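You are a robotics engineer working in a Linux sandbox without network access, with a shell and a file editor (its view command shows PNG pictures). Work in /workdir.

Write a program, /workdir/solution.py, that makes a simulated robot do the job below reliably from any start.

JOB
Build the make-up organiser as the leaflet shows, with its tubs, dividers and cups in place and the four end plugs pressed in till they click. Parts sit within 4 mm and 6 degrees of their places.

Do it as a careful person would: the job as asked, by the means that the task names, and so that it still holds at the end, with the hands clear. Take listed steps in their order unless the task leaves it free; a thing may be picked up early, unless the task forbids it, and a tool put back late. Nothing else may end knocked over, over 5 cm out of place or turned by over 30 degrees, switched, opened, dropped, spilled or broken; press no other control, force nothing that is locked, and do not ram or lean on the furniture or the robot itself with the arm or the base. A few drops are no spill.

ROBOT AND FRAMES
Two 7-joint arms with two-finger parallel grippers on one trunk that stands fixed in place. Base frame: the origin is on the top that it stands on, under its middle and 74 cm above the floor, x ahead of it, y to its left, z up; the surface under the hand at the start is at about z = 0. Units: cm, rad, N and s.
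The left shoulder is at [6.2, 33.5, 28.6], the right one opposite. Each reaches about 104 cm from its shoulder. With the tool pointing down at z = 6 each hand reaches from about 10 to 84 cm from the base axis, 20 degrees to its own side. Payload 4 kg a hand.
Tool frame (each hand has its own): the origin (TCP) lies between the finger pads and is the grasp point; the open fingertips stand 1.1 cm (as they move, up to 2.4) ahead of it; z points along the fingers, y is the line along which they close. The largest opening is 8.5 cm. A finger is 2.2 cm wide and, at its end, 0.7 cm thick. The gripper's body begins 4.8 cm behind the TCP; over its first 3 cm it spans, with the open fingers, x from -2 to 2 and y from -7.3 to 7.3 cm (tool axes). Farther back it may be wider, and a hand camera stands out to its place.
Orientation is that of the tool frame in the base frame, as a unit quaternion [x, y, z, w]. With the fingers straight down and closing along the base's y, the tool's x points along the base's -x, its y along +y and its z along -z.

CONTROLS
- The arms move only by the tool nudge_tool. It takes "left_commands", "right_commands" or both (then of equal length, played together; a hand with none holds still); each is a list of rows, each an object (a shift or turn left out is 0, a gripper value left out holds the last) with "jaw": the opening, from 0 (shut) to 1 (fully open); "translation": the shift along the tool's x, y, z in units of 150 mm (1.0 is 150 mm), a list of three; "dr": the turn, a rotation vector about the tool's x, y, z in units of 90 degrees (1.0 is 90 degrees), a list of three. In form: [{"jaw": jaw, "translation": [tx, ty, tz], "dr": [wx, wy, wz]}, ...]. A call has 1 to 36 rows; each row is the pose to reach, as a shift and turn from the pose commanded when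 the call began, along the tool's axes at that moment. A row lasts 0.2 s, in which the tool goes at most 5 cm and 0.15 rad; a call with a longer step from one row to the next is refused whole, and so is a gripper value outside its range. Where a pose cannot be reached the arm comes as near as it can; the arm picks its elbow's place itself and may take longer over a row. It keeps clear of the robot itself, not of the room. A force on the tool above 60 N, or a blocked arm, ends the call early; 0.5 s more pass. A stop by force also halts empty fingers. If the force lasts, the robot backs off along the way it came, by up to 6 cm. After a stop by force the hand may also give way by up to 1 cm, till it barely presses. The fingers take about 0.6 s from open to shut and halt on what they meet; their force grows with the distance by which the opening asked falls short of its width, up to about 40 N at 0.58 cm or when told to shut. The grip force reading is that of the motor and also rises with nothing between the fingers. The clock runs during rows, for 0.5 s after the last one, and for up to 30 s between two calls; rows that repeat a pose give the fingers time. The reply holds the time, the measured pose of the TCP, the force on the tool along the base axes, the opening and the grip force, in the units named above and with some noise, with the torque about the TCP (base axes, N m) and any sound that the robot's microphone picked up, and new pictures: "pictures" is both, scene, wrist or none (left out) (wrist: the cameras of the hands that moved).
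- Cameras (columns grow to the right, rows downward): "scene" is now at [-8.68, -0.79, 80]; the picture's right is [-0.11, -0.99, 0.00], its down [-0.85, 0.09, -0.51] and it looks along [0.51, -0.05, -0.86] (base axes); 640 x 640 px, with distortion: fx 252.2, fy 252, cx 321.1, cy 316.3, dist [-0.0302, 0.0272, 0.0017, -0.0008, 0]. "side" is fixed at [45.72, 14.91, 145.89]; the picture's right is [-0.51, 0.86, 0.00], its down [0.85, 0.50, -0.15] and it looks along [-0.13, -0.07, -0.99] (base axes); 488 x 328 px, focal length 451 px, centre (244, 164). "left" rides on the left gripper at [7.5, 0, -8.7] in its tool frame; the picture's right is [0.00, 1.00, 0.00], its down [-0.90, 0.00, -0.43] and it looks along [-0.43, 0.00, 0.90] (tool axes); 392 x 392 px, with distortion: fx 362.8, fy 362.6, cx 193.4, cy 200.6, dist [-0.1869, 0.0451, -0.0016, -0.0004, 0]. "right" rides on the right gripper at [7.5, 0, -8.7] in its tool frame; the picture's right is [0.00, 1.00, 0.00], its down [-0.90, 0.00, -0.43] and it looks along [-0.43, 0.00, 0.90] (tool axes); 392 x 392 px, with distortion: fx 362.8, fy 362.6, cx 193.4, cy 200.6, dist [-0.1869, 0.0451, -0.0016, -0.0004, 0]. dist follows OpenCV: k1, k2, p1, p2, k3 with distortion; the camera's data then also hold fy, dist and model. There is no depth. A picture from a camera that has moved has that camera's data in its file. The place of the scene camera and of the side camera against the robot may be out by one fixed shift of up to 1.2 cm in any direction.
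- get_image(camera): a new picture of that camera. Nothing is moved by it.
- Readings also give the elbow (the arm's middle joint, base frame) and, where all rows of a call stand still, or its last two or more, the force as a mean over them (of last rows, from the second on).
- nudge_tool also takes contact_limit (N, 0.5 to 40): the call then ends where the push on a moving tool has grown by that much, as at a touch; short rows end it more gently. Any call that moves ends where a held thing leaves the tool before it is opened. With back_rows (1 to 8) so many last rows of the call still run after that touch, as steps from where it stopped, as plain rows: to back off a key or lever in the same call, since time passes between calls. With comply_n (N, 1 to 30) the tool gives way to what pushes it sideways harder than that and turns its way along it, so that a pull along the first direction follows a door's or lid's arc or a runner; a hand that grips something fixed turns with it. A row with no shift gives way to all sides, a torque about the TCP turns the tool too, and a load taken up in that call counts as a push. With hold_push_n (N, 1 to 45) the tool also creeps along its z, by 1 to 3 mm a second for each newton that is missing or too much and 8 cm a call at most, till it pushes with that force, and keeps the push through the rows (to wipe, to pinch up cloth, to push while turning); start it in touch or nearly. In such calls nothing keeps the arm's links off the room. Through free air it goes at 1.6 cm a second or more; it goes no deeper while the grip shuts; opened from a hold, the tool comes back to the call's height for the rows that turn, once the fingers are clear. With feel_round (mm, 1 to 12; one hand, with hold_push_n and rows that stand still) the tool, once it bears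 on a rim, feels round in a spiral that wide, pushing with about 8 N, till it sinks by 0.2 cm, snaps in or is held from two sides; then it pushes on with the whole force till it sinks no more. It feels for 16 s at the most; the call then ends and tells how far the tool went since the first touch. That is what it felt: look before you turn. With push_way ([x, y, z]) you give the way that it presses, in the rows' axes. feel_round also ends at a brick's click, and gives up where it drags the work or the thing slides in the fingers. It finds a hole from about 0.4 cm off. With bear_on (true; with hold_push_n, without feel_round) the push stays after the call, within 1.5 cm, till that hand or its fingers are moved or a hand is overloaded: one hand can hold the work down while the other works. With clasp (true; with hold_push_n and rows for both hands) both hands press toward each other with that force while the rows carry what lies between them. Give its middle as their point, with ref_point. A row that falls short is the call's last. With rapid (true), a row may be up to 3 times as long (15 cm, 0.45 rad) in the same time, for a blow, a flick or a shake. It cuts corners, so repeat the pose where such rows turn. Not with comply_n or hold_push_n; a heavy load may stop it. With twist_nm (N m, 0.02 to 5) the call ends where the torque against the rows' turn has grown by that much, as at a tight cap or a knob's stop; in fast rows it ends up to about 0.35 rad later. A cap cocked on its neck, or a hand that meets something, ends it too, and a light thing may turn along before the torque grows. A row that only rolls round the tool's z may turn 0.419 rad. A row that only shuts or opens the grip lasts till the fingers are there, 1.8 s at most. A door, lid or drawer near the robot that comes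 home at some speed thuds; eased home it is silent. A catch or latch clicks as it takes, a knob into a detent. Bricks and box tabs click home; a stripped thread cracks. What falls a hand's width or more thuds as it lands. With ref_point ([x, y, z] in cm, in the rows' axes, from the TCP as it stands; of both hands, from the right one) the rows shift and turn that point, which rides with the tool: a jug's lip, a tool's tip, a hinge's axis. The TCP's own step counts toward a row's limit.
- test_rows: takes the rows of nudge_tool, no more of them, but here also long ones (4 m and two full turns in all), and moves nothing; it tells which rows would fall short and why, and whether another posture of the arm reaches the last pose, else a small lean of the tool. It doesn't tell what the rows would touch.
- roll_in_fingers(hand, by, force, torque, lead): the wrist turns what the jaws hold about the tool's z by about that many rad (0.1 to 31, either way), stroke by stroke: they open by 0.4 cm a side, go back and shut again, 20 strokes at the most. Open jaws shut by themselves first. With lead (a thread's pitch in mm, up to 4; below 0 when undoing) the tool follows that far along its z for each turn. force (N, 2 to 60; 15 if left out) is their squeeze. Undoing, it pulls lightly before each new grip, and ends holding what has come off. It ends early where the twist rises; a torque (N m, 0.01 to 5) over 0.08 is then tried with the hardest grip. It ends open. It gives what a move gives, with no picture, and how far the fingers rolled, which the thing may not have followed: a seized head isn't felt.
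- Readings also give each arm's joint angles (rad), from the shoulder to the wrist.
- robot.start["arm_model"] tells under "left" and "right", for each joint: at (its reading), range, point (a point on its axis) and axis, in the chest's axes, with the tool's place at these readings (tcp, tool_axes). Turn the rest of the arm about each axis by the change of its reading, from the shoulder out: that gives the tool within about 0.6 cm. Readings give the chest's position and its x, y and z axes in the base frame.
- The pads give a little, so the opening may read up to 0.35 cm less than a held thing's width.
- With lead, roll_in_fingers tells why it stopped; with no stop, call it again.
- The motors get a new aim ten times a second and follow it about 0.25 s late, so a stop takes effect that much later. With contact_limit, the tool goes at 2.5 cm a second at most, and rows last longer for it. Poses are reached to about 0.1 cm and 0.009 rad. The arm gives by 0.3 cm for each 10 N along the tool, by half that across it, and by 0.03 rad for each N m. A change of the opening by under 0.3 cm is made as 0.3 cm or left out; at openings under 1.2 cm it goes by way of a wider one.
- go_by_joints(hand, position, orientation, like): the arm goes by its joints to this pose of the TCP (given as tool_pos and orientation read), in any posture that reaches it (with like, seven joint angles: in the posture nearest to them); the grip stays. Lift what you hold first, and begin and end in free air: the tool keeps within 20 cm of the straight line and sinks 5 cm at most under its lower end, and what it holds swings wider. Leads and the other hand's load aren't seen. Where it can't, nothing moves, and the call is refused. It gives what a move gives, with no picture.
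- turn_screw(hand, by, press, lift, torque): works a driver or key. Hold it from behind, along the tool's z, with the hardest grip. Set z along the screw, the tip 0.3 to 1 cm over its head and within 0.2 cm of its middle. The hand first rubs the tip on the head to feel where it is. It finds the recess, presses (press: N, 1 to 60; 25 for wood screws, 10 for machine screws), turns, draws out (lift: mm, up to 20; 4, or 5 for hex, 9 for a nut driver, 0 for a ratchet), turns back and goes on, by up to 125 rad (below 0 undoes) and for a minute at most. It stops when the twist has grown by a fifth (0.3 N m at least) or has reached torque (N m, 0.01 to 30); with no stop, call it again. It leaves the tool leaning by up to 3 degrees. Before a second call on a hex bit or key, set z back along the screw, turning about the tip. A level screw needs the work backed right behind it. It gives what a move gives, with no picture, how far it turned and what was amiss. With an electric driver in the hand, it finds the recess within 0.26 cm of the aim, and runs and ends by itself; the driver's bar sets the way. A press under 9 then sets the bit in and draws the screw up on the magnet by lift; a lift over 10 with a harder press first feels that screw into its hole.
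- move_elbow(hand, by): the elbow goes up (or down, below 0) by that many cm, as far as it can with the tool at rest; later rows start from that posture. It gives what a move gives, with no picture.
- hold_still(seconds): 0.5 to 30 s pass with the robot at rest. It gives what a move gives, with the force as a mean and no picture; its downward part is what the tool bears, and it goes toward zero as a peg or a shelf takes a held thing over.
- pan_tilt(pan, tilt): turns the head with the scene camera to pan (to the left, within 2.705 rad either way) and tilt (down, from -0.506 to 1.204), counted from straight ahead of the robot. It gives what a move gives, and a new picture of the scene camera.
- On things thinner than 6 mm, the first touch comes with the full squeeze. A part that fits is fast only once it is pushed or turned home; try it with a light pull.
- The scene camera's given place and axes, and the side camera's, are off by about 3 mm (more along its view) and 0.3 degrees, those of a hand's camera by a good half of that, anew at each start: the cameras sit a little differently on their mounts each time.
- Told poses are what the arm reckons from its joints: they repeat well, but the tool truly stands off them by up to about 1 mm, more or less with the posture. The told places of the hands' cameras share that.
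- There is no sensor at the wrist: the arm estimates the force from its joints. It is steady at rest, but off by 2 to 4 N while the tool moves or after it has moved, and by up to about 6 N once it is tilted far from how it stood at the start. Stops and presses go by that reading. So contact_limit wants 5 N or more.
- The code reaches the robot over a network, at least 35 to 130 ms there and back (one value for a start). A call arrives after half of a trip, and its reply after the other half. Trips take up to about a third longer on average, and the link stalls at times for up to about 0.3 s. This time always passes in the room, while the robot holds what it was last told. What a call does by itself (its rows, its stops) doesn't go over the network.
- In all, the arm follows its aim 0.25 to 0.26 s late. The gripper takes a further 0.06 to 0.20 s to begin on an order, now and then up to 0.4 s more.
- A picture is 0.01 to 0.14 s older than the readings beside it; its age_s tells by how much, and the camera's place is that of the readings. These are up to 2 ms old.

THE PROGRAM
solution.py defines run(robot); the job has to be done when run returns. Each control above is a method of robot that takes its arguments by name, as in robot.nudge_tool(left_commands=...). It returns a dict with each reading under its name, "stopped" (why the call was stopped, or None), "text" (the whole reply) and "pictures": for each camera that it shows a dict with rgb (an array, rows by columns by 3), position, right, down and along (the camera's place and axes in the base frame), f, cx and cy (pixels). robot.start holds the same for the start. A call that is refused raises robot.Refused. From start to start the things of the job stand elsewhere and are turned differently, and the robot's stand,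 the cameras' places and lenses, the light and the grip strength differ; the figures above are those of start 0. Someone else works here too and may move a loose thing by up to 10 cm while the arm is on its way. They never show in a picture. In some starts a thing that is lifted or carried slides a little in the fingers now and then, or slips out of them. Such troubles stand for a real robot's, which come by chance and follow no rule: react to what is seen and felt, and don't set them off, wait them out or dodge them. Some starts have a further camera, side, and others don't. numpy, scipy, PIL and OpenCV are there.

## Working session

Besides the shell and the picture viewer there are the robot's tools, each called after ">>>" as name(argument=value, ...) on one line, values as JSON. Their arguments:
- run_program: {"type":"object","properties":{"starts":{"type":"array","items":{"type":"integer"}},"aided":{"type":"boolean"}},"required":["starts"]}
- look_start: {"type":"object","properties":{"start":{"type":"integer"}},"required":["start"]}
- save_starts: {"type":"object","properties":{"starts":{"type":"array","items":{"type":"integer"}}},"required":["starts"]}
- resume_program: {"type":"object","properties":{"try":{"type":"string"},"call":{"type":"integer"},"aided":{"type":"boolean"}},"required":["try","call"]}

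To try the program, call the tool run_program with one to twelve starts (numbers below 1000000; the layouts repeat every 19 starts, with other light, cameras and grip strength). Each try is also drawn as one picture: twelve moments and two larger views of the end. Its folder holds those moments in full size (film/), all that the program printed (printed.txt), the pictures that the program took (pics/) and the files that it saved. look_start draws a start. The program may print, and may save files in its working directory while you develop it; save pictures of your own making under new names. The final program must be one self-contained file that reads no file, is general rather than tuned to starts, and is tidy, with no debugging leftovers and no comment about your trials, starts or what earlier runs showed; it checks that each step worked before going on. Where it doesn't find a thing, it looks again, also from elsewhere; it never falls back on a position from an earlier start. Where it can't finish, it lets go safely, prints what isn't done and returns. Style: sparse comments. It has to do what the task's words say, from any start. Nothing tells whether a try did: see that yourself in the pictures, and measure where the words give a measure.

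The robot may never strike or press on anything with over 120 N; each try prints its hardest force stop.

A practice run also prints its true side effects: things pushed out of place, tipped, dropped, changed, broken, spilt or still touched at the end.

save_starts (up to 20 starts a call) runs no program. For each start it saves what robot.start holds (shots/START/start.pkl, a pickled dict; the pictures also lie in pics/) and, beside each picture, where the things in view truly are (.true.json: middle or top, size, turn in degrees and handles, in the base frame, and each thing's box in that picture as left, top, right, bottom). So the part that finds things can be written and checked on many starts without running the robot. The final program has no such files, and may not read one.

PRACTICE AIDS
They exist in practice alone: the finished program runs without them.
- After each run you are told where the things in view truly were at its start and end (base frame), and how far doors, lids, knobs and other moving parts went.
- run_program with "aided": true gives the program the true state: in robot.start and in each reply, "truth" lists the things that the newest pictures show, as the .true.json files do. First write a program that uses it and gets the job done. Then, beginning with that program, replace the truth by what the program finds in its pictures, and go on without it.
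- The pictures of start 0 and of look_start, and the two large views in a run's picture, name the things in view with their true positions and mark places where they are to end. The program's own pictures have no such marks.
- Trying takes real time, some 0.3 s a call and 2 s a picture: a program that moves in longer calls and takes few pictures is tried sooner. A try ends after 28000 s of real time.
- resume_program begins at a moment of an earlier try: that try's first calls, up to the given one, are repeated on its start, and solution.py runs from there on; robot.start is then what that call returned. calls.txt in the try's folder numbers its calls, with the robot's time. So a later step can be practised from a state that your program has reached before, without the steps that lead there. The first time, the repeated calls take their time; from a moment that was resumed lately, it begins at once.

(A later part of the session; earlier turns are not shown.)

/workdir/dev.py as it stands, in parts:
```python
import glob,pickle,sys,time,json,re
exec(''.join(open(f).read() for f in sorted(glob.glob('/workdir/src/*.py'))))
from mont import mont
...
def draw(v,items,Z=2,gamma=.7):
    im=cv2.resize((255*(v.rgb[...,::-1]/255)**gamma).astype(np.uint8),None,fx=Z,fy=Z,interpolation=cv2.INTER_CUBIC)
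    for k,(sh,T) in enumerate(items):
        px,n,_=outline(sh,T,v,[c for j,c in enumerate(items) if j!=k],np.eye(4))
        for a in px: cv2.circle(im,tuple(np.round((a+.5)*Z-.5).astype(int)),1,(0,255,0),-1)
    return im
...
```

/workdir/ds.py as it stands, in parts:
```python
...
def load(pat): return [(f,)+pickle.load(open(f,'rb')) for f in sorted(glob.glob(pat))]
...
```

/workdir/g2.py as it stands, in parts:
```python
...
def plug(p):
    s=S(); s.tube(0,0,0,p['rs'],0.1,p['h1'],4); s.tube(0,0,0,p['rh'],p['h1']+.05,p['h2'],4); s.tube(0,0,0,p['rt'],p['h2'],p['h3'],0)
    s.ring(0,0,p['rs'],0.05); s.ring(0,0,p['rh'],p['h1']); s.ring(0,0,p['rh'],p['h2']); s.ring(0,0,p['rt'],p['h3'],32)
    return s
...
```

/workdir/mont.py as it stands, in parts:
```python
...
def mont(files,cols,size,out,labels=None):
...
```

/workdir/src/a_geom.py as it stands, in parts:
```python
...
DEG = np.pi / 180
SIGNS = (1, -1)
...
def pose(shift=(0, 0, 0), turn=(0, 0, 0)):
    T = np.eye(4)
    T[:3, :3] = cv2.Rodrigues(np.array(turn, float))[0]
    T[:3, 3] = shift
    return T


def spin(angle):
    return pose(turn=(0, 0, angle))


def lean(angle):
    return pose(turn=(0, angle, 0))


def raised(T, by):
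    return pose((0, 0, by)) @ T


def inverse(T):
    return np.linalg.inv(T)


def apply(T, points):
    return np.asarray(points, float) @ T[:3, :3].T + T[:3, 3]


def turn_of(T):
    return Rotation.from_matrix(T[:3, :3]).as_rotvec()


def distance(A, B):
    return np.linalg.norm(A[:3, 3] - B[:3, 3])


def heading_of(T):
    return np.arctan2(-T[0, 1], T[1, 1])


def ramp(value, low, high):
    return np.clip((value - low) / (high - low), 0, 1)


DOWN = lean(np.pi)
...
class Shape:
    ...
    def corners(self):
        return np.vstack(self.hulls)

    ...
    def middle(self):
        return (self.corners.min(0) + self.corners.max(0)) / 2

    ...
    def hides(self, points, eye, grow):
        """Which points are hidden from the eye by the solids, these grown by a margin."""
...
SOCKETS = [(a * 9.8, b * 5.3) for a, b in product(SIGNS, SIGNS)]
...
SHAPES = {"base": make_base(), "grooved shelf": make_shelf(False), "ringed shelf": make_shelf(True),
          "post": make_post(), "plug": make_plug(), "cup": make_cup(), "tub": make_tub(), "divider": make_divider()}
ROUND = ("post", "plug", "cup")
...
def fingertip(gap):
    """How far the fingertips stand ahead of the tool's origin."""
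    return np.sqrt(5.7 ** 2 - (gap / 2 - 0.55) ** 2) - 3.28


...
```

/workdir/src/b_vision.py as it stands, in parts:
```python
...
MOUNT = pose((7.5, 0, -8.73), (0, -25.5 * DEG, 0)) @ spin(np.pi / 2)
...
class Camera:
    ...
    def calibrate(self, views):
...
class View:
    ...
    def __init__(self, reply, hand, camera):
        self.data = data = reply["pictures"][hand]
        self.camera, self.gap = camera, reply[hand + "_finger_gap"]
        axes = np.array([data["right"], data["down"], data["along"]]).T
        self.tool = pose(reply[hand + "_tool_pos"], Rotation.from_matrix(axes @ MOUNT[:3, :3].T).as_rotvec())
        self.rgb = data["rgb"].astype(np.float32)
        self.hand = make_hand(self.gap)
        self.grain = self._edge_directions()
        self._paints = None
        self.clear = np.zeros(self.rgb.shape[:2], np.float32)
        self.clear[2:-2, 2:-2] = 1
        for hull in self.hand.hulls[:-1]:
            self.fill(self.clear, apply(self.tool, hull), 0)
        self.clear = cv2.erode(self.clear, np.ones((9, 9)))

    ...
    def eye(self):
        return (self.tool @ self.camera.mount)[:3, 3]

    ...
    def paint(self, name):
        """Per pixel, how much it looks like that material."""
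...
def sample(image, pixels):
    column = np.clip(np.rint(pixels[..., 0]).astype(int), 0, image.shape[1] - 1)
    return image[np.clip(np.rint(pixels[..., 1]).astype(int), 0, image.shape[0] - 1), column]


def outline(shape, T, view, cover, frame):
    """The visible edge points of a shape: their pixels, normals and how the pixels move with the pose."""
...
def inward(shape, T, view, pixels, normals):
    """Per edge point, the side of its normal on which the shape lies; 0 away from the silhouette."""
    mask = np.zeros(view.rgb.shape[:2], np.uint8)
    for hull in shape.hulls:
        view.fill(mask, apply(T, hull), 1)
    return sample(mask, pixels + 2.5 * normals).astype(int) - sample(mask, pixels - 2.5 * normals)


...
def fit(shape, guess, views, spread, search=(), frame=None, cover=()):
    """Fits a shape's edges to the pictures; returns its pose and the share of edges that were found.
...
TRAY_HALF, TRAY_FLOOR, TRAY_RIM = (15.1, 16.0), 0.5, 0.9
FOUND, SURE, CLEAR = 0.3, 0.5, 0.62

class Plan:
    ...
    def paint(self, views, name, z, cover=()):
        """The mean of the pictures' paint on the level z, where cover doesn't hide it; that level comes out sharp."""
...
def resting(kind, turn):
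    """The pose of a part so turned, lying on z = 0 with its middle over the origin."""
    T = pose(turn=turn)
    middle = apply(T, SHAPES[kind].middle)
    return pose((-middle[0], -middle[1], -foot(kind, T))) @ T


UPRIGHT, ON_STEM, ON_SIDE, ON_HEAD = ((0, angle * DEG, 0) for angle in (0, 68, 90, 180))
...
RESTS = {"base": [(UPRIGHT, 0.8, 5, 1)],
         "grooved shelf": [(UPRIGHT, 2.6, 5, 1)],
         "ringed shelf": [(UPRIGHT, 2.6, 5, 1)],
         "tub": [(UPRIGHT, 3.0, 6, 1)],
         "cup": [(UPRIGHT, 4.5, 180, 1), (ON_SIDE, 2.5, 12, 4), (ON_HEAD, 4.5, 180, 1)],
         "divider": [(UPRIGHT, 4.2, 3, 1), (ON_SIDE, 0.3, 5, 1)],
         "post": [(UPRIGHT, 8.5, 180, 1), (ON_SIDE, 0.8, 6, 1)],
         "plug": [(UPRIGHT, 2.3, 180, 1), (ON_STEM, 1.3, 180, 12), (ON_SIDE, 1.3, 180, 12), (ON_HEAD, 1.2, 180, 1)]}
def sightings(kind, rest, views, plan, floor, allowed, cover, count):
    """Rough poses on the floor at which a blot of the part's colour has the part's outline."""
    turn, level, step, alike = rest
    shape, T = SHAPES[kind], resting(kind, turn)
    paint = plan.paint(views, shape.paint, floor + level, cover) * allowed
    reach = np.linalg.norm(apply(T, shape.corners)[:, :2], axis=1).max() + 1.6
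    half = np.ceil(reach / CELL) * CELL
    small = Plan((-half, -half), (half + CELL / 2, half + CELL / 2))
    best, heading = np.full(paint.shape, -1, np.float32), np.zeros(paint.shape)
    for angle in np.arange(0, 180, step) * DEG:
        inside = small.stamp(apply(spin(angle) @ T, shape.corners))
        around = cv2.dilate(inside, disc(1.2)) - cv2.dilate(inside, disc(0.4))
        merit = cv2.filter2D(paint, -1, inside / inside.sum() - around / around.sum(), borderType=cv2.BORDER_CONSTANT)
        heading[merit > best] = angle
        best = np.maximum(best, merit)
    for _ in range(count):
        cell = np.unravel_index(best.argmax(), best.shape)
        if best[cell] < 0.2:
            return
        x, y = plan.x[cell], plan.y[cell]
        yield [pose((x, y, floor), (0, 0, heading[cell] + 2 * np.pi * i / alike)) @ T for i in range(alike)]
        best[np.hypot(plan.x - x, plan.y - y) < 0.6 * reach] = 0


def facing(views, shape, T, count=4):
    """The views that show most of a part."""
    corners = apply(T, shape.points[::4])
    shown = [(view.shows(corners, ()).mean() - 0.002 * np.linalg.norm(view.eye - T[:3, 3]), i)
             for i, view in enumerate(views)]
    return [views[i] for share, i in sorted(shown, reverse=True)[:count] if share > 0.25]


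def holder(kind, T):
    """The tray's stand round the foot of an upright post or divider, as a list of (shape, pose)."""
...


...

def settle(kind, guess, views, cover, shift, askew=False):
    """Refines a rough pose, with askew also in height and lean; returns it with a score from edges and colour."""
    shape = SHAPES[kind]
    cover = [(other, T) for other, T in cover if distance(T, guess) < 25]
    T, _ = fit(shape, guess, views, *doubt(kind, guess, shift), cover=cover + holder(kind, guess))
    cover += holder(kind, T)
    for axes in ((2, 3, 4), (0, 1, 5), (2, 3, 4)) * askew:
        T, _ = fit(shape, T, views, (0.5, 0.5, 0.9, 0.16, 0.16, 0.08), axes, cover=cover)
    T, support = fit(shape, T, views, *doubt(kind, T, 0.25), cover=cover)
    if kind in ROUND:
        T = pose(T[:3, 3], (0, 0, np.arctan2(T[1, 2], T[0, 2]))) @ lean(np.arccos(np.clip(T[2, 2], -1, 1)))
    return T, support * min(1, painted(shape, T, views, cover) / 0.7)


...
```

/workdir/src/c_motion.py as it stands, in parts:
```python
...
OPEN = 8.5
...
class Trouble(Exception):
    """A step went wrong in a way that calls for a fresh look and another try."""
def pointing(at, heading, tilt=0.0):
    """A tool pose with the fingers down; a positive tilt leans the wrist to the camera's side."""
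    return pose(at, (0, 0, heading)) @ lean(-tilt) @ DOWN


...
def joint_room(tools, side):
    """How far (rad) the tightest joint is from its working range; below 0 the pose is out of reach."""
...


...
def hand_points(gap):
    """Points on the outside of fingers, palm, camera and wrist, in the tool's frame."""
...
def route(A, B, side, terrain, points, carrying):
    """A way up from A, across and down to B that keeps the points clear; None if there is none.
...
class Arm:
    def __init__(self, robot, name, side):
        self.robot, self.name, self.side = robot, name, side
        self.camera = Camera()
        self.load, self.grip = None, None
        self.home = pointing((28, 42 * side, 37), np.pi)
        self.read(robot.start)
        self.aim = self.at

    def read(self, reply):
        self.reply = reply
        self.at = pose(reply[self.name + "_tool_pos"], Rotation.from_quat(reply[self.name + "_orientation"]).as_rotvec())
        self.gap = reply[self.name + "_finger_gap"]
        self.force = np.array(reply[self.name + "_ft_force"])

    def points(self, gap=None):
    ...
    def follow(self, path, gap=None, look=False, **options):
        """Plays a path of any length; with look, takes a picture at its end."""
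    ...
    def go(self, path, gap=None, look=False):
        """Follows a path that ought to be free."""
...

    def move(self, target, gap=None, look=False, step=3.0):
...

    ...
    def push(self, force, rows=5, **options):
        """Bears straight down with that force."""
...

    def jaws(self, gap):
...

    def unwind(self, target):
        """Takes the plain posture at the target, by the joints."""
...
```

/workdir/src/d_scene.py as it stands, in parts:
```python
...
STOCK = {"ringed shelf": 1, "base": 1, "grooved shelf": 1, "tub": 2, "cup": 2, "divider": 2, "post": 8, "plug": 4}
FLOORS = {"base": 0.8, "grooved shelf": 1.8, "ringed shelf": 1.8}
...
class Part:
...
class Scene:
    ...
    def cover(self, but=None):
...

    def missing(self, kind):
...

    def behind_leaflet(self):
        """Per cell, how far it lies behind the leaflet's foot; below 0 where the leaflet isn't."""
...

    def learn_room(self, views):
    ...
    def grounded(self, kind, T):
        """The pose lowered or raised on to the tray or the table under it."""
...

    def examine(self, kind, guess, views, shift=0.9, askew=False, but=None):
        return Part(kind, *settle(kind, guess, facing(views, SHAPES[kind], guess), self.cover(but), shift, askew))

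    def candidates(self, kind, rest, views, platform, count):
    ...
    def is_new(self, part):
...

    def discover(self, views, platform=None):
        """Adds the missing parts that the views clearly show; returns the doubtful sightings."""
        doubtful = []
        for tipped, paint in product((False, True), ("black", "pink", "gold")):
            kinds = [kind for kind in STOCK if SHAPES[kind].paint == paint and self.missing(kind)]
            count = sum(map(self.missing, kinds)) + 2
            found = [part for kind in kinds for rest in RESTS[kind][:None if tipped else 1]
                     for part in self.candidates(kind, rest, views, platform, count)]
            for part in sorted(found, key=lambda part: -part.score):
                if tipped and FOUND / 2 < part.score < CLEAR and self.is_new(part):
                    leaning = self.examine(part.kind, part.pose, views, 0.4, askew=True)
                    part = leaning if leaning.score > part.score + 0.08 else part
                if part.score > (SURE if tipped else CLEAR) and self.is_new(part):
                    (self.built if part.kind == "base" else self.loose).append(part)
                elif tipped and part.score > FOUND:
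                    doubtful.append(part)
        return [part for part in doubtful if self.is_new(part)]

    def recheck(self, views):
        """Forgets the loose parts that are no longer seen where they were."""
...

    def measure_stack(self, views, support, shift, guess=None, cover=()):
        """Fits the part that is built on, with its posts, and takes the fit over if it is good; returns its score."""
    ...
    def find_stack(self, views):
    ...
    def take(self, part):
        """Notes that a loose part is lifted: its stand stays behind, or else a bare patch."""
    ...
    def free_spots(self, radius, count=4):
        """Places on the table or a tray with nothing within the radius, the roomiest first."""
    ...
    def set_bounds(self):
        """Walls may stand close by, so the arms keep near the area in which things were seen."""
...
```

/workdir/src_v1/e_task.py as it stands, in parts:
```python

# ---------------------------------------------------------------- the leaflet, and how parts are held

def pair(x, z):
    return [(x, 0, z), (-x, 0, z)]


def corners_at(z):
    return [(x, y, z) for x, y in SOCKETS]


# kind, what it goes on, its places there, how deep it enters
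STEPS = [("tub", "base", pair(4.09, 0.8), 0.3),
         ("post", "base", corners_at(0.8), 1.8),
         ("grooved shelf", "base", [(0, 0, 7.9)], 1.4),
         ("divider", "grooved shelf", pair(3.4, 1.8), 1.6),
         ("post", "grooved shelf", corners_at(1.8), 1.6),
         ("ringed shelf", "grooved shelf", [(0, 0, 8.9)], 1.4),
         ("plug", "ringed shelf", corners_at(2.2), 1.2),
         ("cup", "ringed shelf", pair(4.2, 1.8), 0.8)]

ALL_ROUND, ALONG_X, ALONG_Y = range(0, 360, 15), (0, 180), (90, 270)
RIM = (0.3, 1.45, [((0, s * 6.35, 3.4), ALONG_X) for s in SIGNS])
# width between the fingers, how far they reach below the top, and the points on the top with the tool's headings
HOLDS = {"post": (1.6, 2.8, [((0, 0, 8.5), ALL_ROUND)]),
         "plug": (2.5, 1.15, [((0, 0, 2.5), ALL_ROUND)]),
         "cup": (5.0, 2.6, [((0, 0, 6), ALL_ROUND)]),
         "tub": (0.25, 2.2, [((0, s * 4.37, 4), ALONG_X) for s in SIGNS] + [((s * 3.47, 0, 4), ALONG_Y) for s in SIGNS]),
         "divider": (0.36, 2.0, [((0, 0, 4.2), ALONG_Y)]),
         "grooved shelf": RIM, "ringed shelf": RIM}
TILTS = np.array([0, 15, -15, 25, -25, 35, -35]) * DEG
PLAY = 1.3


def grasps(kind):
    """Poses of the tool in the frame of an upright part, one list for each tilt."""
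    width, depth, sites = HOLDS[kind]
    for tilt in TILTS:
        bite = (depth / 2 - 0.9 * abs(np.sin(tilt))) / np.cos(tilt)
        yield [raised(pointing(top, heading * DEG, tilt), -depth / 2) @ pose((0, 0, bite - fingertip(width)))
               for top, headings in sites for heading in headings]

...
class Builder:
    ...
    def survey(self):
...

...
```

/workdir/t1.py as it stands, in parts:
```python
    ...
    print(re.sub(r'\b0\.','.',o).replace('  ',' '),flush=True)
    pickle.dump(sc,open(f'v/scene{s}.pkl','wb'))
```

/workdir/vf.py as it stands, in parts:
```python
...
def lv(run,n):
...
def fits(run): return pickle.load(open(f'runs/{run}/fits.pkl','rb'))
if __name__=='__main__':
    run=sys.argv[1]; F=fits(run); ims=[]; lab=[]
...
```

View /workdir/v/o.png

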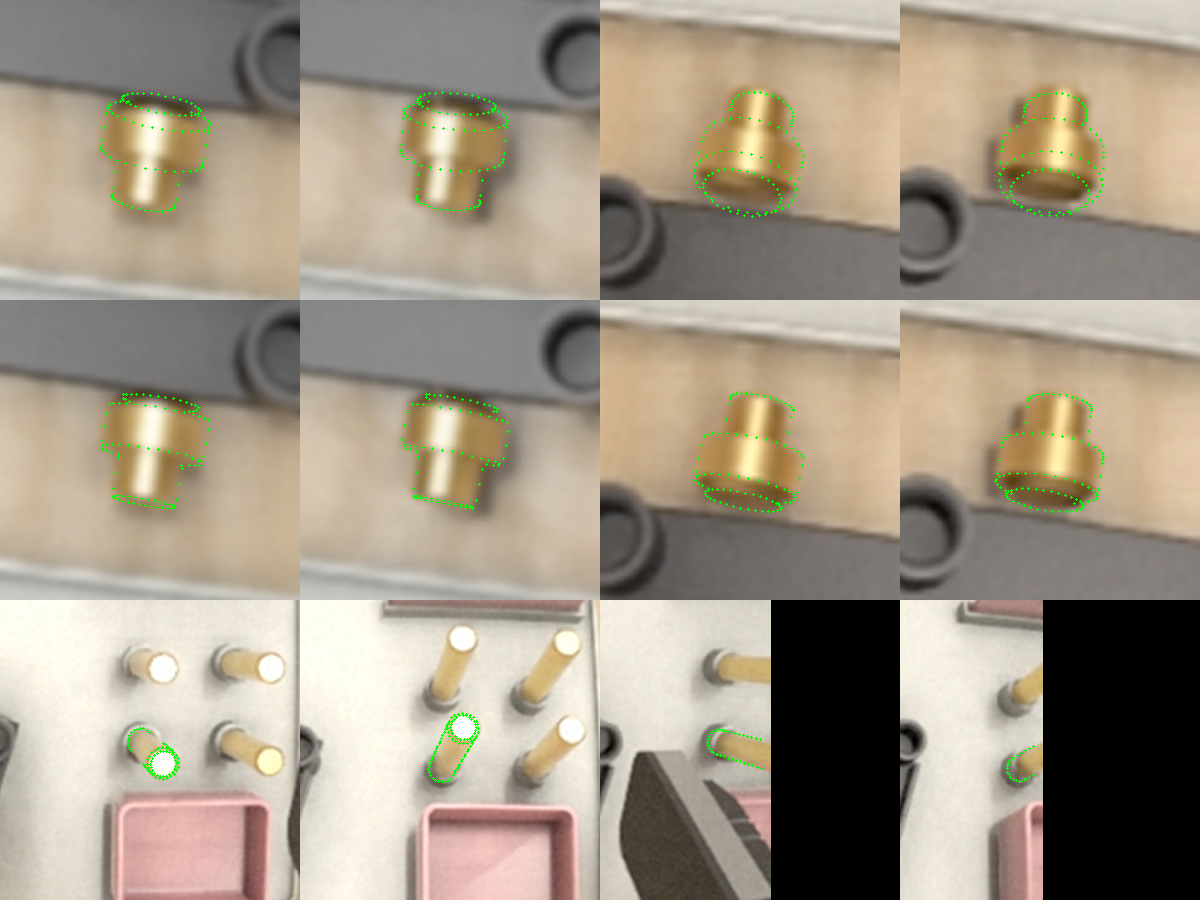

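```bash
cd /workdir && python3 - <<'E'
from vf import *
def sil(shape,T,views,cover,d=2):
    c=[]
    for v in views:
        px,n,_=outline(shape,T,v,cover,np.eye(4))
        if len(px)<8: continue
        s=inward(shape,T,v,px,n); st=(d*s[:,None]*n)[s!=0]; px=px[s!=0]; P=v.paint(shape.paint)
        c+=list(sample(P,px+st)-sample(P,px-st))
    return np.mean(c) if c else 0
vs,cams=survey(7); sc=pickle.load(open('v/scene7.pkl','rb'))
for rest in RESTS['plug']:
    o=[]
    for g in next(sightings('plug',rest,vs,sc.plan,.25,sc.behind_leaflet()<0,sc.cover(),1)):
        p=sc.examine('plug',sc.grounded('plug',g),vs); V=facing(vs,p.shape,p.pose)
        o.append('%.0f:%.2f/%.2f'%(np.arctan2(p.pose[1,2],p.pose[0,2])/DEG,p.score,sil(p.shape,p.pose,V,sc.cover())))
    print(rest[0][1]/DEG,*o)
print([(p.kind[:3],round(p.score,2),round(float(sil(p.shape,p.pose,facing(vs,p.shape,p.pose),sc.cover(p)+holder(p.kind,p.pose))),2)) for p in sc.parts].__repr__().replace('np.float64',''))
# close view of a lying plug
v=lv('011_start1',196); sc=Scene(); sc.leaflet=pose((60,0,0)); ims=[]
for rest in RESTS['plug']:
    o=[]; best=None
    for g in next(sightings('plug',rest,[v],sc.plan,0,sc.behind_leaflet()<0,sc.cover(),1)):
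        p=sc.examine('plug',sc.grounded('plug',g),[v]); s=sil(p.shape,p.pose,[v],[])
        o.append('%.0f:%.2f/%.2f'%(np.arctan2(p.pose[1,2],p.pose[0,2])/DEG,p.score,s))
        if best is None or p.score>best.score: best=p
    print(rest[0][1]/DEG,*o); ims.append(draw(v,[(best.shape,best.pose)],3)[180:580,:400])
ims.append(cv2.resize(cv2.cvtColor((v.paint('gold')*255).astype(np.uint8),cv2.COLOR_GRAY2BGR),None,fx=3,fy=3)[180:580,:400])
mont(ims,5,320,'v/o.png',['']*len(ims))
E
```

```text
0.0 -93:0.33/0.71
68.0 -0:0.17/0.48 33:0.11/0.44 74:0.16/0.67 90:0.16/0.52 124:0.09/0.49 158:0.22/0.44 -174:0.34/0.54 -149:0.23/0.45 -130:0.14/0.46 -83:0.06/0.37 -44:0.27/0.56 -36:0.30/0.50
90.0 -0:0.34/0.37 41:0.13/0.46 80:0.27/0.80 80:0.27/0.80 114:0.11/0.49 178:0.38/0.53 -167:0.36/0.61 -159:0.29/0.61 -107:0.14/0.43 -90:0.10/0.43 -60:0.09/0.46 -26:0.26/0.59
180.0 94:0.34/0.65
[('bas', (0.68), 0.95), ('rin', (0.8), 0.86), ('tub', (0.81), 0.92), ('tub', (0.8), 0.68), ('cup', (0.77), 0.78), ('cup', (0.73), 0.81), ('plu', (0.81), 0.8), ('plu', (0.8), 0.7), ('plu', (0.78), 0.83), ('pos', (0.74), 0.85), ('pos', (0.73), 0.76), ('pos', (0.72), 0.76), ('pos', (0.71), 0.71), ('pos', (0.7), 0.81), ('pos', (0.69), 0.72), ('pos', (0.69), 0.64), ('pos', (0.64), 0.56), ('gro', (0.62), 0.59), ('div', (0.61), 0.98), ('div', (0.58), 0.95)]
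0.0 129:0.32/0.59
68.0 5:0.36/0.58 30:0.35/0.55 48:0.36/0.27 81:0.21/0.38 109:0.22/0.27 144:0.25/0.34 175:0.26/0.40 -143:0.23/0.61 -137:0.17/0.49 -88:0.14/0.25 -48:0.20/0.31 -25:0.27/0.45
90.0 9:0.32/0.37 37:0.41/0.48 55:0.30/0.42 98:0.21/0.43 121:0.20/0.40 150:0.31/0.22 -160:0.34/0.51 -145:0.66/0.93 -145:0.65/0.91 -94:0.26/0.28 -56:0.23/0.25 -27:0.21/0.29
180.0 101:0.37/0.45
```

View /workdir/v/o.png

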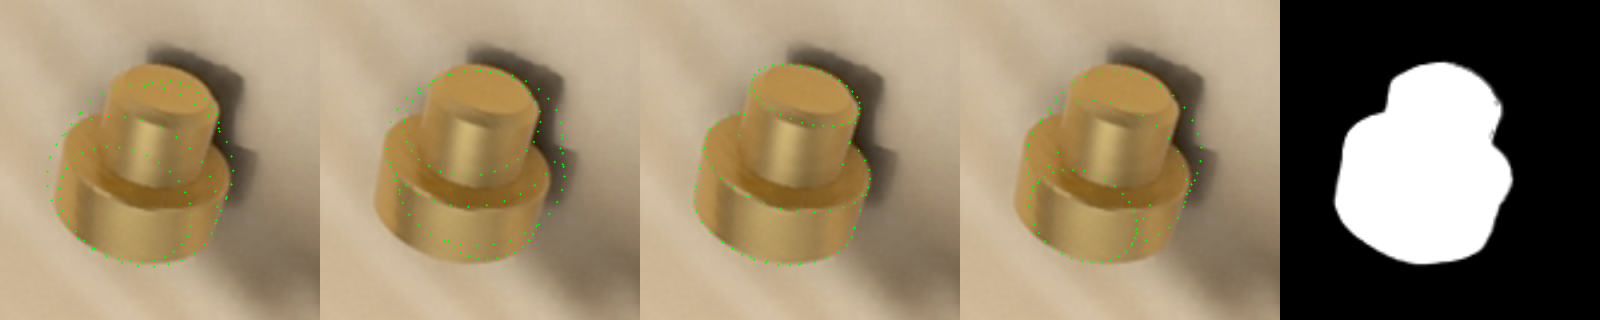

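```bash
cd /workdir && cat > ed.py <<'E'
def sub(path, old, new):
    s=open(path).read(); assert s.count(old)==1,(path,old,s.count(old)); open(path,'w').write(s.replace(old,new))
def between(path, a, b, new):
    s=open(path).read(); i=s.index(a); j=s.index(b,i) if b else len(s); open(path,'w').write(s[:i]+new+s[j:])
A,B,C,D,E=('/workdir/src/'+f for f in('a_geom.py','b_vision.py','c_motion.py','d_scene.py','e_task.py'))
E
python3 - <<'EOF'
from ed import *
sub(B,'''    paint = plan.paint(views, shape.paint, floor + level, cover) * allowed
''','''    paint = np.mean([plan.paint(views, shape.paint, floor + z, cover) for z in np.atleast_1d(level)], 0) * allowed
''')
sub(B,'(UPRIGHT, 8.5, 180, 1)','(UPRIGHT, (4, 6.5, 8.2), 180, 1)')
sub(B,'FOUND, SURE, CLEAR = 0.3,','FOUND, SURE, CLEAR = 0.22,')
sub(D,'FOUND / 2 < part.score','FOUND < part.score')
sub(C,'''        self.load, self.grip = None, None
''','''        self.load, self.grip, self.clicked = None, None, False
''')
sub(C,'''        self.force = np.array(reply[self.name + "_ft_force"])
''','''        self.clicked |= any(sound in str(reply.get("heard")) for sound in ("snap", "click"))
''')
open(E,'w').write('''

# ---------------------------------------------------------------- the leaflet, and how parts are held

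def pair(x, z):
    return [(x, 0, z), (-x, 0, z)]


def corners_at(z):
    return [(x, y, z) for x, y in SOCKETS]


# kind, what it goes on, its places there, how deep it enters
STEPS = [("tub", "base", pair(4.09, 0.8), 0.3),
         ("post", "base", corners_at(0.8), 1.8),
         ("grooved shelf", "base", [(0, 0, 7.9)], 1.4),
         ("divider", "grooved shelf", pair(3.4, 1.8), 1.6),
         ("post", "grooved shelf", corners_at(1.8), 1.6),
         ("ringed shelf", "grooved shelf", [(0, 0, 8.9)], 1.4),
         ("plug", "ringed shelf", corners_at(2.2), 1.2),
         ("cup", "ringed shelf", pair(4.2, 1.8), 0.8)]

ALL_ROUND, ALONG_X, ALONG_Y = range(0, 360, 15), (0, 180), (90, 270)
RIM = (0.3, 1.45, [((0, s * 6.35, 3.4), ALONG_X) for s in SIGNS])
# width between the fingers, how far they reach below the top, and the points on the top with the tool's headings
HOLDS = {"post": (1.6, 2.8, [((0, 0, 8.5), ALL_ROUND)]),
         "plug": (2.5, 1.15, [((0, 0, 2.5), ALL_ROUND)]),
         "cup": (5.0, 2.6, [((0, 0, 6), ALL_ROUND)]),
         "tub": (0.25, 2.2, [((0, s * 4.37, 4), ALONG_X) for s in SIGNS] + [((s * 3.47, 0, 4), ALONG_Y) for s in SIGNS]),
         "divider": (0.36, 2.0, [((0, 0, 4.2), ALONG_Y)]),
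         "grooved shelf": RIM, "ringed shelf": RIM}
TILTS, STEEP_TILTS = (np.array(tilts) * DEG for tilts in ((0, 15, -15, 25, -25, 35, -35), (45, -45, 60, -60, 75, -75, 90, -90)))
FINGER_HALF, PLAY = 1.1, 1.3


def flip(kind):
    """Turns a part over about its middle."""
    return pose(SHAPES[kind].middle) @ DOWN @ pose(-SHAPES[kind].middle)


def grasps(kind):
    """Groups of tool poses in the part's frame, each with a handicap; the steep ones are for parts that lie."""
    width, depth, sites = HOLDS[kind]

    def group(tilt, depth):
        sin, cos = abs(np.sin(tilt)), np.cos(tilt)
        if abs(tilt) < 40 * DEG:
            across, down = (depth / 2 - 0.9 * sin) * sin / cos, depth - 0.9 * sin
        else:
            across, down = min(width / 2 - 0.2, 1.3) - FINGER_HALF * cos, depth - FINGER_HALF * sin
        tool = pointing((np.sign(tilt) * across, 0, -down), 0, tilt) @ pose((0, 0, -fingertip(width)))
        return [pose(top) @ spin(heading * DEG) @ tool for top, headings in sites for heading in headings]

    tilts = np.r_[TILTS, STEEP_TILTS] if kind in ROUND else TILTS
    for tilt in tilts:
        by_corner = 40 * DEG < abs(tilt) < 50 * DEG
        yield 0.5 * (tilt < 0) + by_corner * (3 if kind == "plug" else 0.5), group(tilt, depth)
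        if kind in ROUND:
            yield 1 + by_corner, [flip(kind) @ G for G in group(tilt, 2.3 if kind == "plug" else depth)]


def turns(kind):
    """The turns after which a part looks the same."""
    spins = [spin(angle * DEG) for angle in (ALL_ROUND if kind in ROUND else ALONG_X)]
    return np.array(spins + [T @ flip(kind) for T in spins if kind == "post"])


def strain(tools, arm, terrain, points):
    """Per tool pose, how awkward it is for the joints and how tight for the hand; inf where it won't do."""
    cost = np.where((abs(tools[:, 2, 1]) < 0.35) & (tools[:, 2, 2] < 0.05), 1.5 * np.arccos(-0.9999 * tools[:, 2, 2]) ** 2, np.inf)
    fine = np.isfinite(cost)
    if fine.any():
        room = np.minimum(joint_room(tools[fine], arm.side), joint_room(pose((0, 0, 8)) @ tools[fine], arm.side))
        cost[fine] += np.where(room > 0, 2 * ramp(room, 0.4, 0) ** 2, np.inf)
    fine = np.isfinite(cost)
    if fine.any():
        lift = terrain.lift(tools[fine], points)
        cost[fine] += np.where(lift[0] > 0, np.inf, np.array([3, 1, 0.3]) @ ramp(lift[1:], 0, 2))
    return cost


class Seat:
    """A place for a part, on a support or (with none) anywhere on the table."""

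    def __init__(self, kind, place, support=None, depth=0):
        self.kind, self.place, self.support, self.depth = kind, place, support, depth

    @property
    def pose(self):
        return self.support.pose @ self.place if self.support else self.place

    def holds(self, part, proud=0.22):
        """Whether a measured part sits here."""
        shift = apply(inverse(self.pose), part.middle) - part.shape.middle
        upright = abs(part.pose[2, 2]) if part.kind == "post" else part.pose[2, 2]
        return part.score > 0.4 and np.hypot(*shift[:2]) < 0.28 and -0.3 < shift[2] < proud and upright > np.cos(5 * DEG)


# ---------------------------------------------------------------- the work

# where the cameras look from: x, y (on the arm's side), the tool's heading (toward that side) and tilt
SURVEY = [(x, y, -90, -25) for x, y in ((30, 41), (48, 42), (46, 23), (42, 5), (28, 5), (30, 23))]
WIDER_SURVEY = [(34, 48, 180, 0), (38, 28, 180, 0), (36, 8, 180, 0), (46, 4, 180, -10), (38, 14, -90, 0),
                (50, 30, -135, -25), (48, 44, 135, -10), (36, 42, 110, 0)]
MOST_TROUBLES, MOST_IN_A_ROW = 20, 6


class Builder:
    def __init__(self, robot):
        self.robot = robot
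        self.arms = [Arm(robot, "left", 1), Arm(robot, "right", -1)]
        self.scene = Scene()
        self.troubles = self.in_a_row = 0
        self.dice = np.random.default_rng(0)

    def other(self, arm):
        return self.arms[arm is self.arms[0]]

    def terrain(self, arm, but=None):
        return self.scene.terrain(self.other(arm), but)

    def reach(self, arm, target, gap=None, look=False):
        path = route(arm.aim, target, arm.side, self.terrain(arm), arm.points(max(arm.gap, gap or 0)), bool(arm.load))
        if path is None:
            raise Trouble(f"the {arm.name} arm finds no free way")
        return arm.go(path, gap, look)

    def park(self, arm):
        if distance(arm.aim, arm.home) > 1:
            self.reach(arm, arm.home)

    def travel(self, arm, target, gap=None, look=False):
        self.park(self.other(arm))
        return self.reach(arm, target, gap, look)

    def wake(self, arms):
        for arm in arms:
            arm.move(raised(arm.aim, 37 - arm.aim[2, 3]))
        for arm in arms:
            arm.unwind(pointing((34, 33 * arm.side, 37), np.pi))
            arm.move(arm.home, OPEN)

    # ------------------------------------------------------------ looking

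    def glance(self, arm, target):
        """A list with the view from that pose, or none if it is out of reach."""
        self.park(self.other(arm))
        path = route(arm.aim, target, arm.side, self.terrain(arm), arm.points(OPEN), False)
        return [arm.go(path, OPEN, True)] if path and joint_room([target], arm.side)[0] > 0 else []

    def sweep(self, stations):
        return [view for arm in self.arms for x, y, heading, tilt in stations
                for view in self.glance(arm, pointing((x, y * arm.side, 35), arm.side * heading * DEG, tilt * DEG))]

    def viewpoint(self, arm, tool, part, terrain=None):
        """A pose turned much like the tool from which the camera sees the whole part."""
        size = np.ptp(part.shape.corners, axis=0).max()
        tilt = np.clip(-np.arcsin(tool[2, 0]), -35 * DEG, 35 * DEG)
        tool = pointing((0, 0, 0), heading_of(tool), tilt)
        aside = np.clip(-tilt, (10 + 0.5 * size) * DEG, 26 * DEG)
        ray = tool[:3, :3] @ (-np.sin(aside), 0, np.cos(aside))
        start = pose(part.middle - apply(tool, MOUNT[:3, 3])) @ tool
        tools = np.array([pose(-reach * ray) @ start for reach in np.arange(14 + 0.7 * size, 45, 1.5)])
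        clear = (terrain or self.terrain(arm)).lift(tools, arm.points(OPEN))[-1] < 0
        good = clear & (joint_room(tools, arm.side) > 0) & (tools[:, 2, 3] > 12.5)
        return tools[good.argmax()] if good.any() else None

    def look_at(self, arm, tool, part):
        target = self.viewpoint(arm, tool, part)
        return self.travel(arm, raised(tool, 12) if target is None else target, OPEN, True)

    def look_round(self, part, count):
        """Near views of a part from different sides, those first that the organiser doesn't block."""
        arm = self.arms[int(part.middle[1] < 0)]
        terrain, views = self.terrain(arm), []
        tools = [self.viewpoint(arm, pointing((0, 0, 0), heading * DEG), part, terrain) for heading in range(0, 360, 30)]
        tools = [T for T in tools if T is not None]

        def merit(T):
            eye = apply(T, MOUNT[:3, 3])
            blocked = any(other.shape.hides(apply(inverse(other.pose), [part.middle]), apply(inverse(other.pose), eye), 0)[0]
                          for other in self.scene.built if other is not part)
            return min([np.linalg.norm(eye - view.eye) for view in views] + [12]) - 0.2 * distance(T, part.pose) - 20 * blocked

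        while tools and len(views) < count:
            views += self.glance(arm, tools.pop(np.argmax([merit(T) for T in tools])))
        return views

    def search(self, views):
        """Finds the missing parts, with more and more pictures while any is missing."""
        scene = self.scene

        def scan(views, platform=None):
            visited = []
            for part in scene.discover(views, platform):
                if len(visited) < 3 and scene.is_new(part) and all(np.linalg.norm(part.middle - at) > 3 for at in visited):
                    visited.append(part.middle)
                    scene.discover(self.look_round(part, 3), platform)
            return not any(map(scene.missing, STOCK))

        if scan(views):
            return
        if scene.built:
            near = self.look_round(scene.top, 4)
            self.adopt_seated(near)
            shelves = [part for part in scene.loose if part.kind in FLOORS]
            if scan(near, scene.top) or scan(near) or any(scan(views, shelf) for shelf in shelves):
                return
        scan(self.sweep(WIDER_SURVEY))

    def adopt_seated(self, views):
        """Counts as built a missing part that is seen in its seat."""
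        for seat in self.open_seats():
            part = self.measure_seated(seat, views)
            if self.scene.missing(seat.kind) and part.score > SURE and seat.holds(part, 0.8 if seat.kind == "plug" else 0.22):
                self.scene.built.append(Part(seat.kind, seat.pose))

    def survey(self):
        scene, views = self.scene, self.sweep(SURVEY)
        if not scene.built:
            for arm in self.arms:
                arm.camera.calibrate([view for view in views if view.camera is arm.camera])
            scene.learn_room(views)
        else:
            scene.find_stack(views)
        scene.recheck(views)
        self.search(views)
        if not scene.built:
            raise Trouble("the base is not to be seen")
        scene.set_bounds()

    def locate(self, part, views, shift):
        T, score = settle(part.kind, part.pose, views, self.scene.cover(part), shift)
        self.note("locate", (T - part.pose)[:3, 3], T[:3, 3], round(score, 2))
        if score < 0.4:
            self.scene.loose.remove(part)
            raise Trouble(f"the {part.kind} isn't where it was")
        part.pose = T

    def check_grip(self, arm, view):
        """Measures how the part sits in the fingers, in which it may have slid down."""
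        frame = view.tool @ pose((0, 0, fingertip(arm.gap) - 0.8))
        fits = []
        for slid in (0, 0.35, 0.7, 1.05, 1.4):
            spread = (0.15, 0.15, 0.15 if slid else 0.06, 0.015, 0.015, 0.015)
            T, score = fit(arm.load.shape, raised(view.tool @ arm.grip, -slid), [view], spread, (0, 1), frame)
            fits.append((score - 0.04 * (slid > 0) - 0.02 * slid, T))
        score, T = max(fits, key=lambda found: found[0])
        self.note("grip", np.array([found[0] for found in fits]), (T - view.tool @ arm.grip)[:3, 3])
        if score > 0.35:
            arm.grip = inverse(view.tool) @ T

    def check_stack(self, view, support, shift):
        if self.scene.measure_stack([view], support, shift) < 0.35:
            raise Trouble("the organiser isn't where it was")

    def measure_seated(self, seat, views):
        shape = SHAPES[seat.kind]
        cover = [(part.shape, part.pose) for part in self.scene.built if not seat.holds(part)]
        return Part(seat.kind, *fit(shape, seat.pose, views, (0.2, 0.2, 0.9, 0.02, 0.02, 0.02), (0, 1, 2), cover=cover))

    # ------------------------------------------------------------ planning

    def best_put(self, arm, grasp, seat, terrain, points):
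        """The cost of seating a part that is so held, and the part's turn there."""
        costs = strain(seat.pose @ turns(seat.kind) @ grasp, arm, terrain, points)
        return costs.min(), turns(seat.kind)[costs.argmin()]

    def jobs(self, parts, seats):
        """The ways to bring one of the parts to one of the seats, easiest first: arm, part, grasp, seat, turn."""
        options = []
        for arm, part in product(self.arms, parts):
            if part is parts[0]:
                whole = self.terrain(arm, part if len(parts) == 1 else None)
                points, picks = hand_points(HOLDS[part.kind][0] + PLAY), {}
            terrain = self.terrain(arm, part)
            for n, (handicap, group) in enumerate(grasps(part.kind)):
                costs = strain(part.pose @ np.array(group), arm, terrain, points) + handicap
                costs += 4 * ramp(-arm.side * part.middle[1], 0, 25) + self.in_a_row * self.dice.random(len(costs))
                for i, cost in enumerate(costs):
                    key = n, 0 if part.kind in ROUND else i
                    if cost < picks.get(key, [np.inf])[0]:
                        picks[key] = cost, part, group[i]
            for (cost, best, grasp), seat in product(picks.values(), seats if part is parts[-1] else []):
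                put, turn = self.best_put(arm, grasp, seat, whole, points)
                options.append((cost + put + 0.3 * (distance(arm.aim, arm.home) < 1), arm, best, grasp, seat, turn))
        return [job for cost, *job in sorted(options, key=lambda option: option[0]) if cost < np.inf]

    def spare_seats(self, kind, rest):
        T = resting(kind, rest)
        radius = np.linalg.norm(apply(T, SHAPES[kind].corners)[:, :2], axis=1).max()
        headings = [0] if kind in ROUND and rest == UPRIGHT else range(0, 360, 45)
        return [Seat(kind, spot @ spin(heading * DEG) @ T) for spot in self.scene.free_spots(radius + 0.5) for heading in headings]

    def open_seats(self):
        """The empty seats of the first step that isn't done."""
        for kind, on, places, depth in STEPS:
            support = next(part for part in self.scene.built if part.kind == on)
            seats = [Seat(kind, pose(place), support, depth) for place in places]
            seats = [seat for seat in seats if not any(part.kind == kind and seat.holds(part) for part in self.scene.built)]
            if seats:
                return seats
        return []

    # ------------------------------------------------------------ handling

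    def pick(self, arm, part, grasp, width):
        views = [self.look_at(arm, part.pose @ grasp, part)]
        self.locate(part, views, 0.9)
        over = part.corners[:, 2].max() + 1.2 - apply(part.pose @ grasp, hand_points(width + PLAY))[:, 2].min()
        views.append(self.travel(arm, raised(part.pose @ grasp, over), width + PLAY, True))
        self.locate(part, views, 0.4)
        if not arm.feel(part.pose @ grasp, 0.45, 8) and distance(arm.at, part.pose @ grasp) > 0.3:
            raise Trouble(f"the fingers met something at the {part.kind}")
        arm.jaws(0)
        if abs(arm.gap - width + 0.05) > 0.25:
            arm.jaws(width + PLAY)
            raise Trouble(f"the fingers missed the {part.kind}")
        self.scene.take(part)
        arm.load, arm.grip, arm.origin = part, inverse(arm.at) @ part.pose, part.pose
        arm.move(raised(arm.aim, 2.2), step=0.8)

    def align(self, arm, seat, turn):
        """Brings the part just over its seat, by what the camera sees of both; returns the tool's pose when seated."""
        for _ in range(3):
            hover = raised(seat.pose @ turn @ inverse(arm.grip), seat.depth + 1.2)
            far = distance(arm.aim, hover) > 3
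            view = self.travel(arm, hover, look=True) if far else arm.move(hover, look=True, step=0.6)
            self.check_grip(arm, view)
            if seat.support and "shelf" not in seat.kind:
                held = [(arm.load.shape, view.tool @ arm.grip)]
                self.scene.measure_stack([view], seat.support, 0.25 if seat.kind == "tub" else 0.6, cover=held)
            target = seat.pose @ turn @ inverse(arm.grip)
            if np.hypot(*(target - hover)[:2, 3]) < 0.35:
                break
        return target

    def lower(self, arm, target, depth):
        entry = raised(target, min(depth + 0.4, arm.aim[2, 3] - target[2, 3]))
        arm.follow(between(arm.aim, entry, 0.25) + between(entry, raised(target, -0.5), 0.2), contact_limit=10 if depth else 5)

    def insert(self, arm, seat, turn):
        """Lowers the held part till it sits; where it stays on an edge, looks anew and then feels round."""
        for attempt in range(4):
            target = self.align(arm, seat, turn)
            self.lower(arm, target, seat.depth)
            for feel in ({}, {"feel_round": 3})[:1 + (attempt > 0)]:
                arm.push(14 if feel else 10, **feel)
                self.note("pushed", (arm.at - target)[:3, 3])
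                if arm.at[2, 3] - target[2, 3] < max(0.17, seat.depth - 0.45):
                    return
        if seat.kind != "tub":
            raise Trouble(f"the {seat.kind} doesn't go into its place")

    def let_go(self, arm):
        part, arm.load = arm.load, None
        arm.jaws(arm.gap + PLAY)
        over = part.corners[:, 2].max() + 0.8 - apply(arm.aim, arm.points())[:, 2].min()
        arm.move(raised(arm.aim, np.clip(over, 1, 6)), step=1.2)

    def lay_down(self, arm, seat, turn):
        self.lower(arm, self.align(arm, seat, turn), 1.6 * len(holder(seat.kind, seat.pose)) * (seat.kind == "divider"))
        arm.load.pose = settled(seat.kind, seat.pose)
        self.scene.loose.append(arm.load)
        self.let_go(arm)

    def inspect(self, arm, seat, proud):
        """Counts the part as built if it is seen to sit in its seat."""
        view = self.look_at(arm, arm.aim, Part(seat.kind, seat.pose))
        self.scene.measure_stack([view], seat.support, 0.6)
        part = self.measure_seated(seat, [view])
        self.note("seated", apply(inverse(seat.pose), part.middle) - part.shape.middle, round(part.score, 2))
        return seat.holds(part, proud), part

    def press(self, arm, plug):
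        """Presses a plug with the shut fingers, ever harder, till it clicks."""
        top = apply(plug.pose, (0, 0, 2.5))
        tools = np.array([pointing(top, heading * DEG, tilt) @ pose((-0.9 * np.sign(tilt), 0, -fingertip(0)))
                          for tilt in TILTS for heading in ALL_ROUND])
        cost = strain(pose((0, 0, 0.5)) @ tools, arm, self.terrain(arm, plug), hand_points(0))
        cost += [4 * T[2, 0] ** 2 + 0.1 * np.linalg.norm(turn_of(inverse(arm.aim) @ T)) for T in tools]
        tool = tools[cost.argmin()]
        self.travel(arm, raised(tool, 2.2), 0)
        arm.feel(raised(tool, -0.5), 0.25, 6)
        for force in (22, 34, 45):
            if not arm.clicked:
                arm.push(force)
        if not arm.clicked:
            arm.follow(between(arm.aim, raised(arm.aim, -0.25), 0.05))
        arm.move(raised(tool, 2.5), step=1)

    def fit_part(self, arm, part, grasp, seat, turn):
        scene = self.scene
        if part.kind == "tub" or part.kind in FLOORS or not -0.6 < (seat.pose @ turn @ grasp)[2, 0] < 0.1:
            self.check_stack(self.look_at(arm, seat.pose @ turn @ grasp, seat.support), seat.support, 0.8)
        if not arm.load:
            self.pick(arm, part, grasp, HOLDS[part.kind][0])
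        arm.clicked = False
        self.insert(arm, seat, turn)
        part.pose = seat.pose
        scene.built.append(part)
        self.let_go(arm)
        seated, seen = self.inspect(arm, seat, 0.8 if part.kind == "plug" else 0.22)
        if seated and part.kind == "plug":
            self.press(arm, part)
            seated, seen = self.inspect(arm, seat, 0.22)
        if not seated:
            scene.built.remove(part)
            raise Trouble(f"the {part.kind} doesn't sit in its place")

    def rearrange(self, parts, seats):
        """Lays a part that can't go straight to its seat so that it can."""
        kind = parts[0].kind
        for rest in (UPRIGHT, ON_SIDE)[:1 + (kind in ROUND)]:
            for arm, part, grasp, spot, turn in self.jobs(parts, self.spare_seats(kind, rest))[:8]:
                if self.jobs([Part(kind, spot.pose)], seats):
                    self.pick(arm, part, grasp, HOLDS[kind][0])
                    return self.lay_down(arm, spot, turn)
        raise Trouble(f"no {kind} can be brought to its place")

    def advance(self, seats):
        parts = [part for part in self.scene.loose if part.kind == seats[0].kind]
        if not parts:
            raise Trouble(f"no {seats[0].kind} is to be found")
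        for job in self.jobs(parts, seats)[:1]:
            self.fit_part(*job)
            self.in_a_row = 0
            return
        self.rearrange(parts, seats)

    def put_away(self, arm):
        """Sets down what the hand holds, on a free spot or where it came from."""
        kind, terrain = arm.load.kind, self.terrain(arm)
        seats = [Seat(kind, arm.origin)]
        if kind in ROUND:
            seats = self.spare_seats(kind, UPRIGHT) + self.spare_seats(kind, ON_SIDE) or seats
        points = hand_points(arm.gap + PLAY)
        puts = [self.best_put(arm, inverse(arm.grip), seat, terrain, points) for seat in seats]
        best = np.argmin([cost + 3 * (seat.pose[2, 2] < 0.9) for (cost, _), seat in zip(puts, seats)])
        self.lay_down(arm, seats[best], puts[best][1])

    def recover(self):
        for arm in self.arms:
            if arm.load:
                self.put_away(arm)
            try:
                self.park(arm)
            except Trouble:
                self.wake([arm])

    def build(self):
        surveyed = bool(self.scene.built)
        while self.troubles < MOST_TROUBLES and self.in_a_row < MOST_IN_A_ROW:
            try:
                if not surveyed:
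                    self.recover()
                    self.survey()
                    surveyed = True
                seats = self.open_seats()
                if not seats:
                    break
                self.advance(seats)
            except (Trouble, self.robot.Refused) as trouble:
                print(f"Trouble: {trouble}.")
                self.troubles, self.in_a_row, surveyed = self.troubles + 1, self.in_a_row + 1, False


def run(robot):
    builder = Builder(robot)
    builder.wake(builder.arms)
    builder.build()
    builder.recover()
    todo = [f"{STOCK[kind] - sum(part.kind == kind for part in builder.scene.built)} x {kind}" for kind in STOCK
            if sum(part.kind == kind for part in builder.scene.built) < STOCK[kind]]
    print("Not done: " + ", ".join(todo) if todo else "The organiser is built.")
''')
sub(B,'''def settle(kind''','''def settled(kind, T):
    """The same pose, a round part rolled so that its y is level."""
    if kind not in ROUND:
        return T
    return pose(T[:3, 3], (0, 0, np.arctan2(T[1, 2], T[0, 2]))) @ lean(np.arccos(np.clip(T[2, 2], -1, 1)))


def settle(kind''')
sub(B,'''    if kind in ROUND:
        T = pose(T[:3, 3], (0, 0, np.arctan2(T[1, 2], T[0, 2]))) @ lean(np.arccos(np.clip(T[2, 2], -1, 1)))
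    return T, support''','''    return T, support''')
sub(D,'''        return Part(kind, *settle(kind, guess, facing(views, SHAPES[kind], guess), self.cover(but), shift, askew))
''','''        T, score = settle(kind, guess, facing(views, SHAPES[kind], guess), self.cover(but), shift, askew)
        return Part(kind, settled(kind, T), score)
''')
sub(C,'self.load, self.grip, self.clicked = None, None, False','self.load, self.grip, self.origin, self.clicked = None, None, None, False')
EOF
cat > t3.py <<'E'
from dev import *
class R:
    Refused=IOError
    start={h+k:v for h in('left','right') for k,v in(('_tool_pos',[0,0,0]),('_orientation',[0,0,0,1]),('_finger_gap',8.5),('_ft_force',[0,0,0]))}
def fake(path,gap=None,look=False,a=None):
    a.aim=a.at=path[-1]; a.gap=gap or a.gap; a.n=getattr(a,'n',0)+len(path)
def tl(T): return round(np.sign(-T[2,0])*np.arccos(-T[2,2]*.99999)/DEG)
def setup(s):
    b=Builder(R); b.scene=pickle.load(open(f'v/scene{s}.pkl','rb')); b.scene.set_bounds(); b.o=str(s)
    for a in b.arms: a.aim=a.home; a.go=lambda p,g=None,l=False,a=a: fake(p,g,l,a)
    def pick(arm,part,G,w):
        b.o+=' %s%s%d'%(part.kind[:2],arm.name[0].upper(),tl(part.pose@G))
        b.look_at(arm,part.pose@G,part); b.travel(arm,raised(part.pose@G,3),w+PLAY)
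        b.scene.take(part); arm.load,arm.grip=part,inverse(G); arm.gap=w
    def put(arm,seat,turn):
        T=seat.pose@turn@inverse(arm.grip); b.travel(arm,raised(T,seat.depth+1.2)); part=arm.load; arm.load=None; part.pose=seat.pose; arm.aim=raised(T,4)
        if seat.support: b.scene.built.append(part); b.look_at(arm,arm.aim,part)
        else: b.scene.loose.append(part); b.o+='~'
        if tl(T)!=int(re.findall(r'-?\d+',b.o)[-1]): b.o+='>%d'%tl(T)
    def fit_part(arm,part,G,seat,turn):
        b.look_at(arm,seat.pose@turn@G,seat.support); pick(arm,part,G,HOLDS[part.kind][0]); put(arm,seat,turn)
    b.pick,b.lay_down,b.fit_part=pick,put,fit_part
    return b
if __name__=='__main__':
  for s in map(int,sys.argv[1:]):
    b=setup(s); t=time.time()
    if s==7: b.scene.loose.append(Part('plug',pose((33.8,-3.26,0),(0,0,80*DEG))@resting('plug',ON_SIDE)))
    try:
      b.o+=' %d+%d'%(len(b.sweep(SURVEY)),len(b.sweep(WIDER_SURVEY)))
      while b.open_seats(): b.advance(b.open_seats())
    except Trouble as e: b.o+=' !!'+str(e)
    print(b.o,'rows',sum(a.n for a in b.arms),'%.0fs'%(time.time()-t),flush=True)
E
export OMP_NUM_THREADS=1 OPENBLAS_NUM_THREADS=1; (python3 t1.py 0 1 2 3 4 5 6 7 8 9 > v/a.txt 2>&1 &  python3 t1.py 10 11 12 13 14 15 16 17 18 > v/b.txt 2>&1; wait); cat v/a.txt v/b.txt | sed -E 's/leaf.*\|//' | grep -i "miss\|error\|line"; timeout 250 python3 t3.py 7 8
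```

```text
7 22s  rin 79 bas 67 gro 61 tub 81 79 cup 76 72 div 60@.5 58 pos 74 72 72 71 70 68 68 63 plu 81@.5 79@.5 78@.5 MISSING1 ?plu37[34. -3. 1.] plu34[34. -3. 1.] plu33[34. -3. 1.] plu32[34. -3. 1.]
8 17s  rin 77 bas 65 gro 63[ .1 .2 -.1] tub 78[.2 .5 . ] 76 cup 71 69 div 58@.4 56 pos 71 67 67 67 65[ .1 .2 -.1] 63[ .1 .3 -.1] 62[ .1 .3 -.1] MISSING1 plu 79@.5 73@.5 72@-.0 71@.4 ?pos46[24. 32. 5.]
7 12+15 tuL15 tuR25 poR15 poR15 poR25 poR25 grL0 diR15 diL15 poL15 poL15 poL15 poL15 riR-1>0 plL15 plL15 plR15 plL30~ plL0>90 cuL0 cuR0 rows 2000 24s
8 12+16 tuR25 tuL25 poL25 poR25 poR25 poR35 grL2>0 diL25 diR25 poR35 poL35 poL35 !!no post is to be found rows 1295 14s
```

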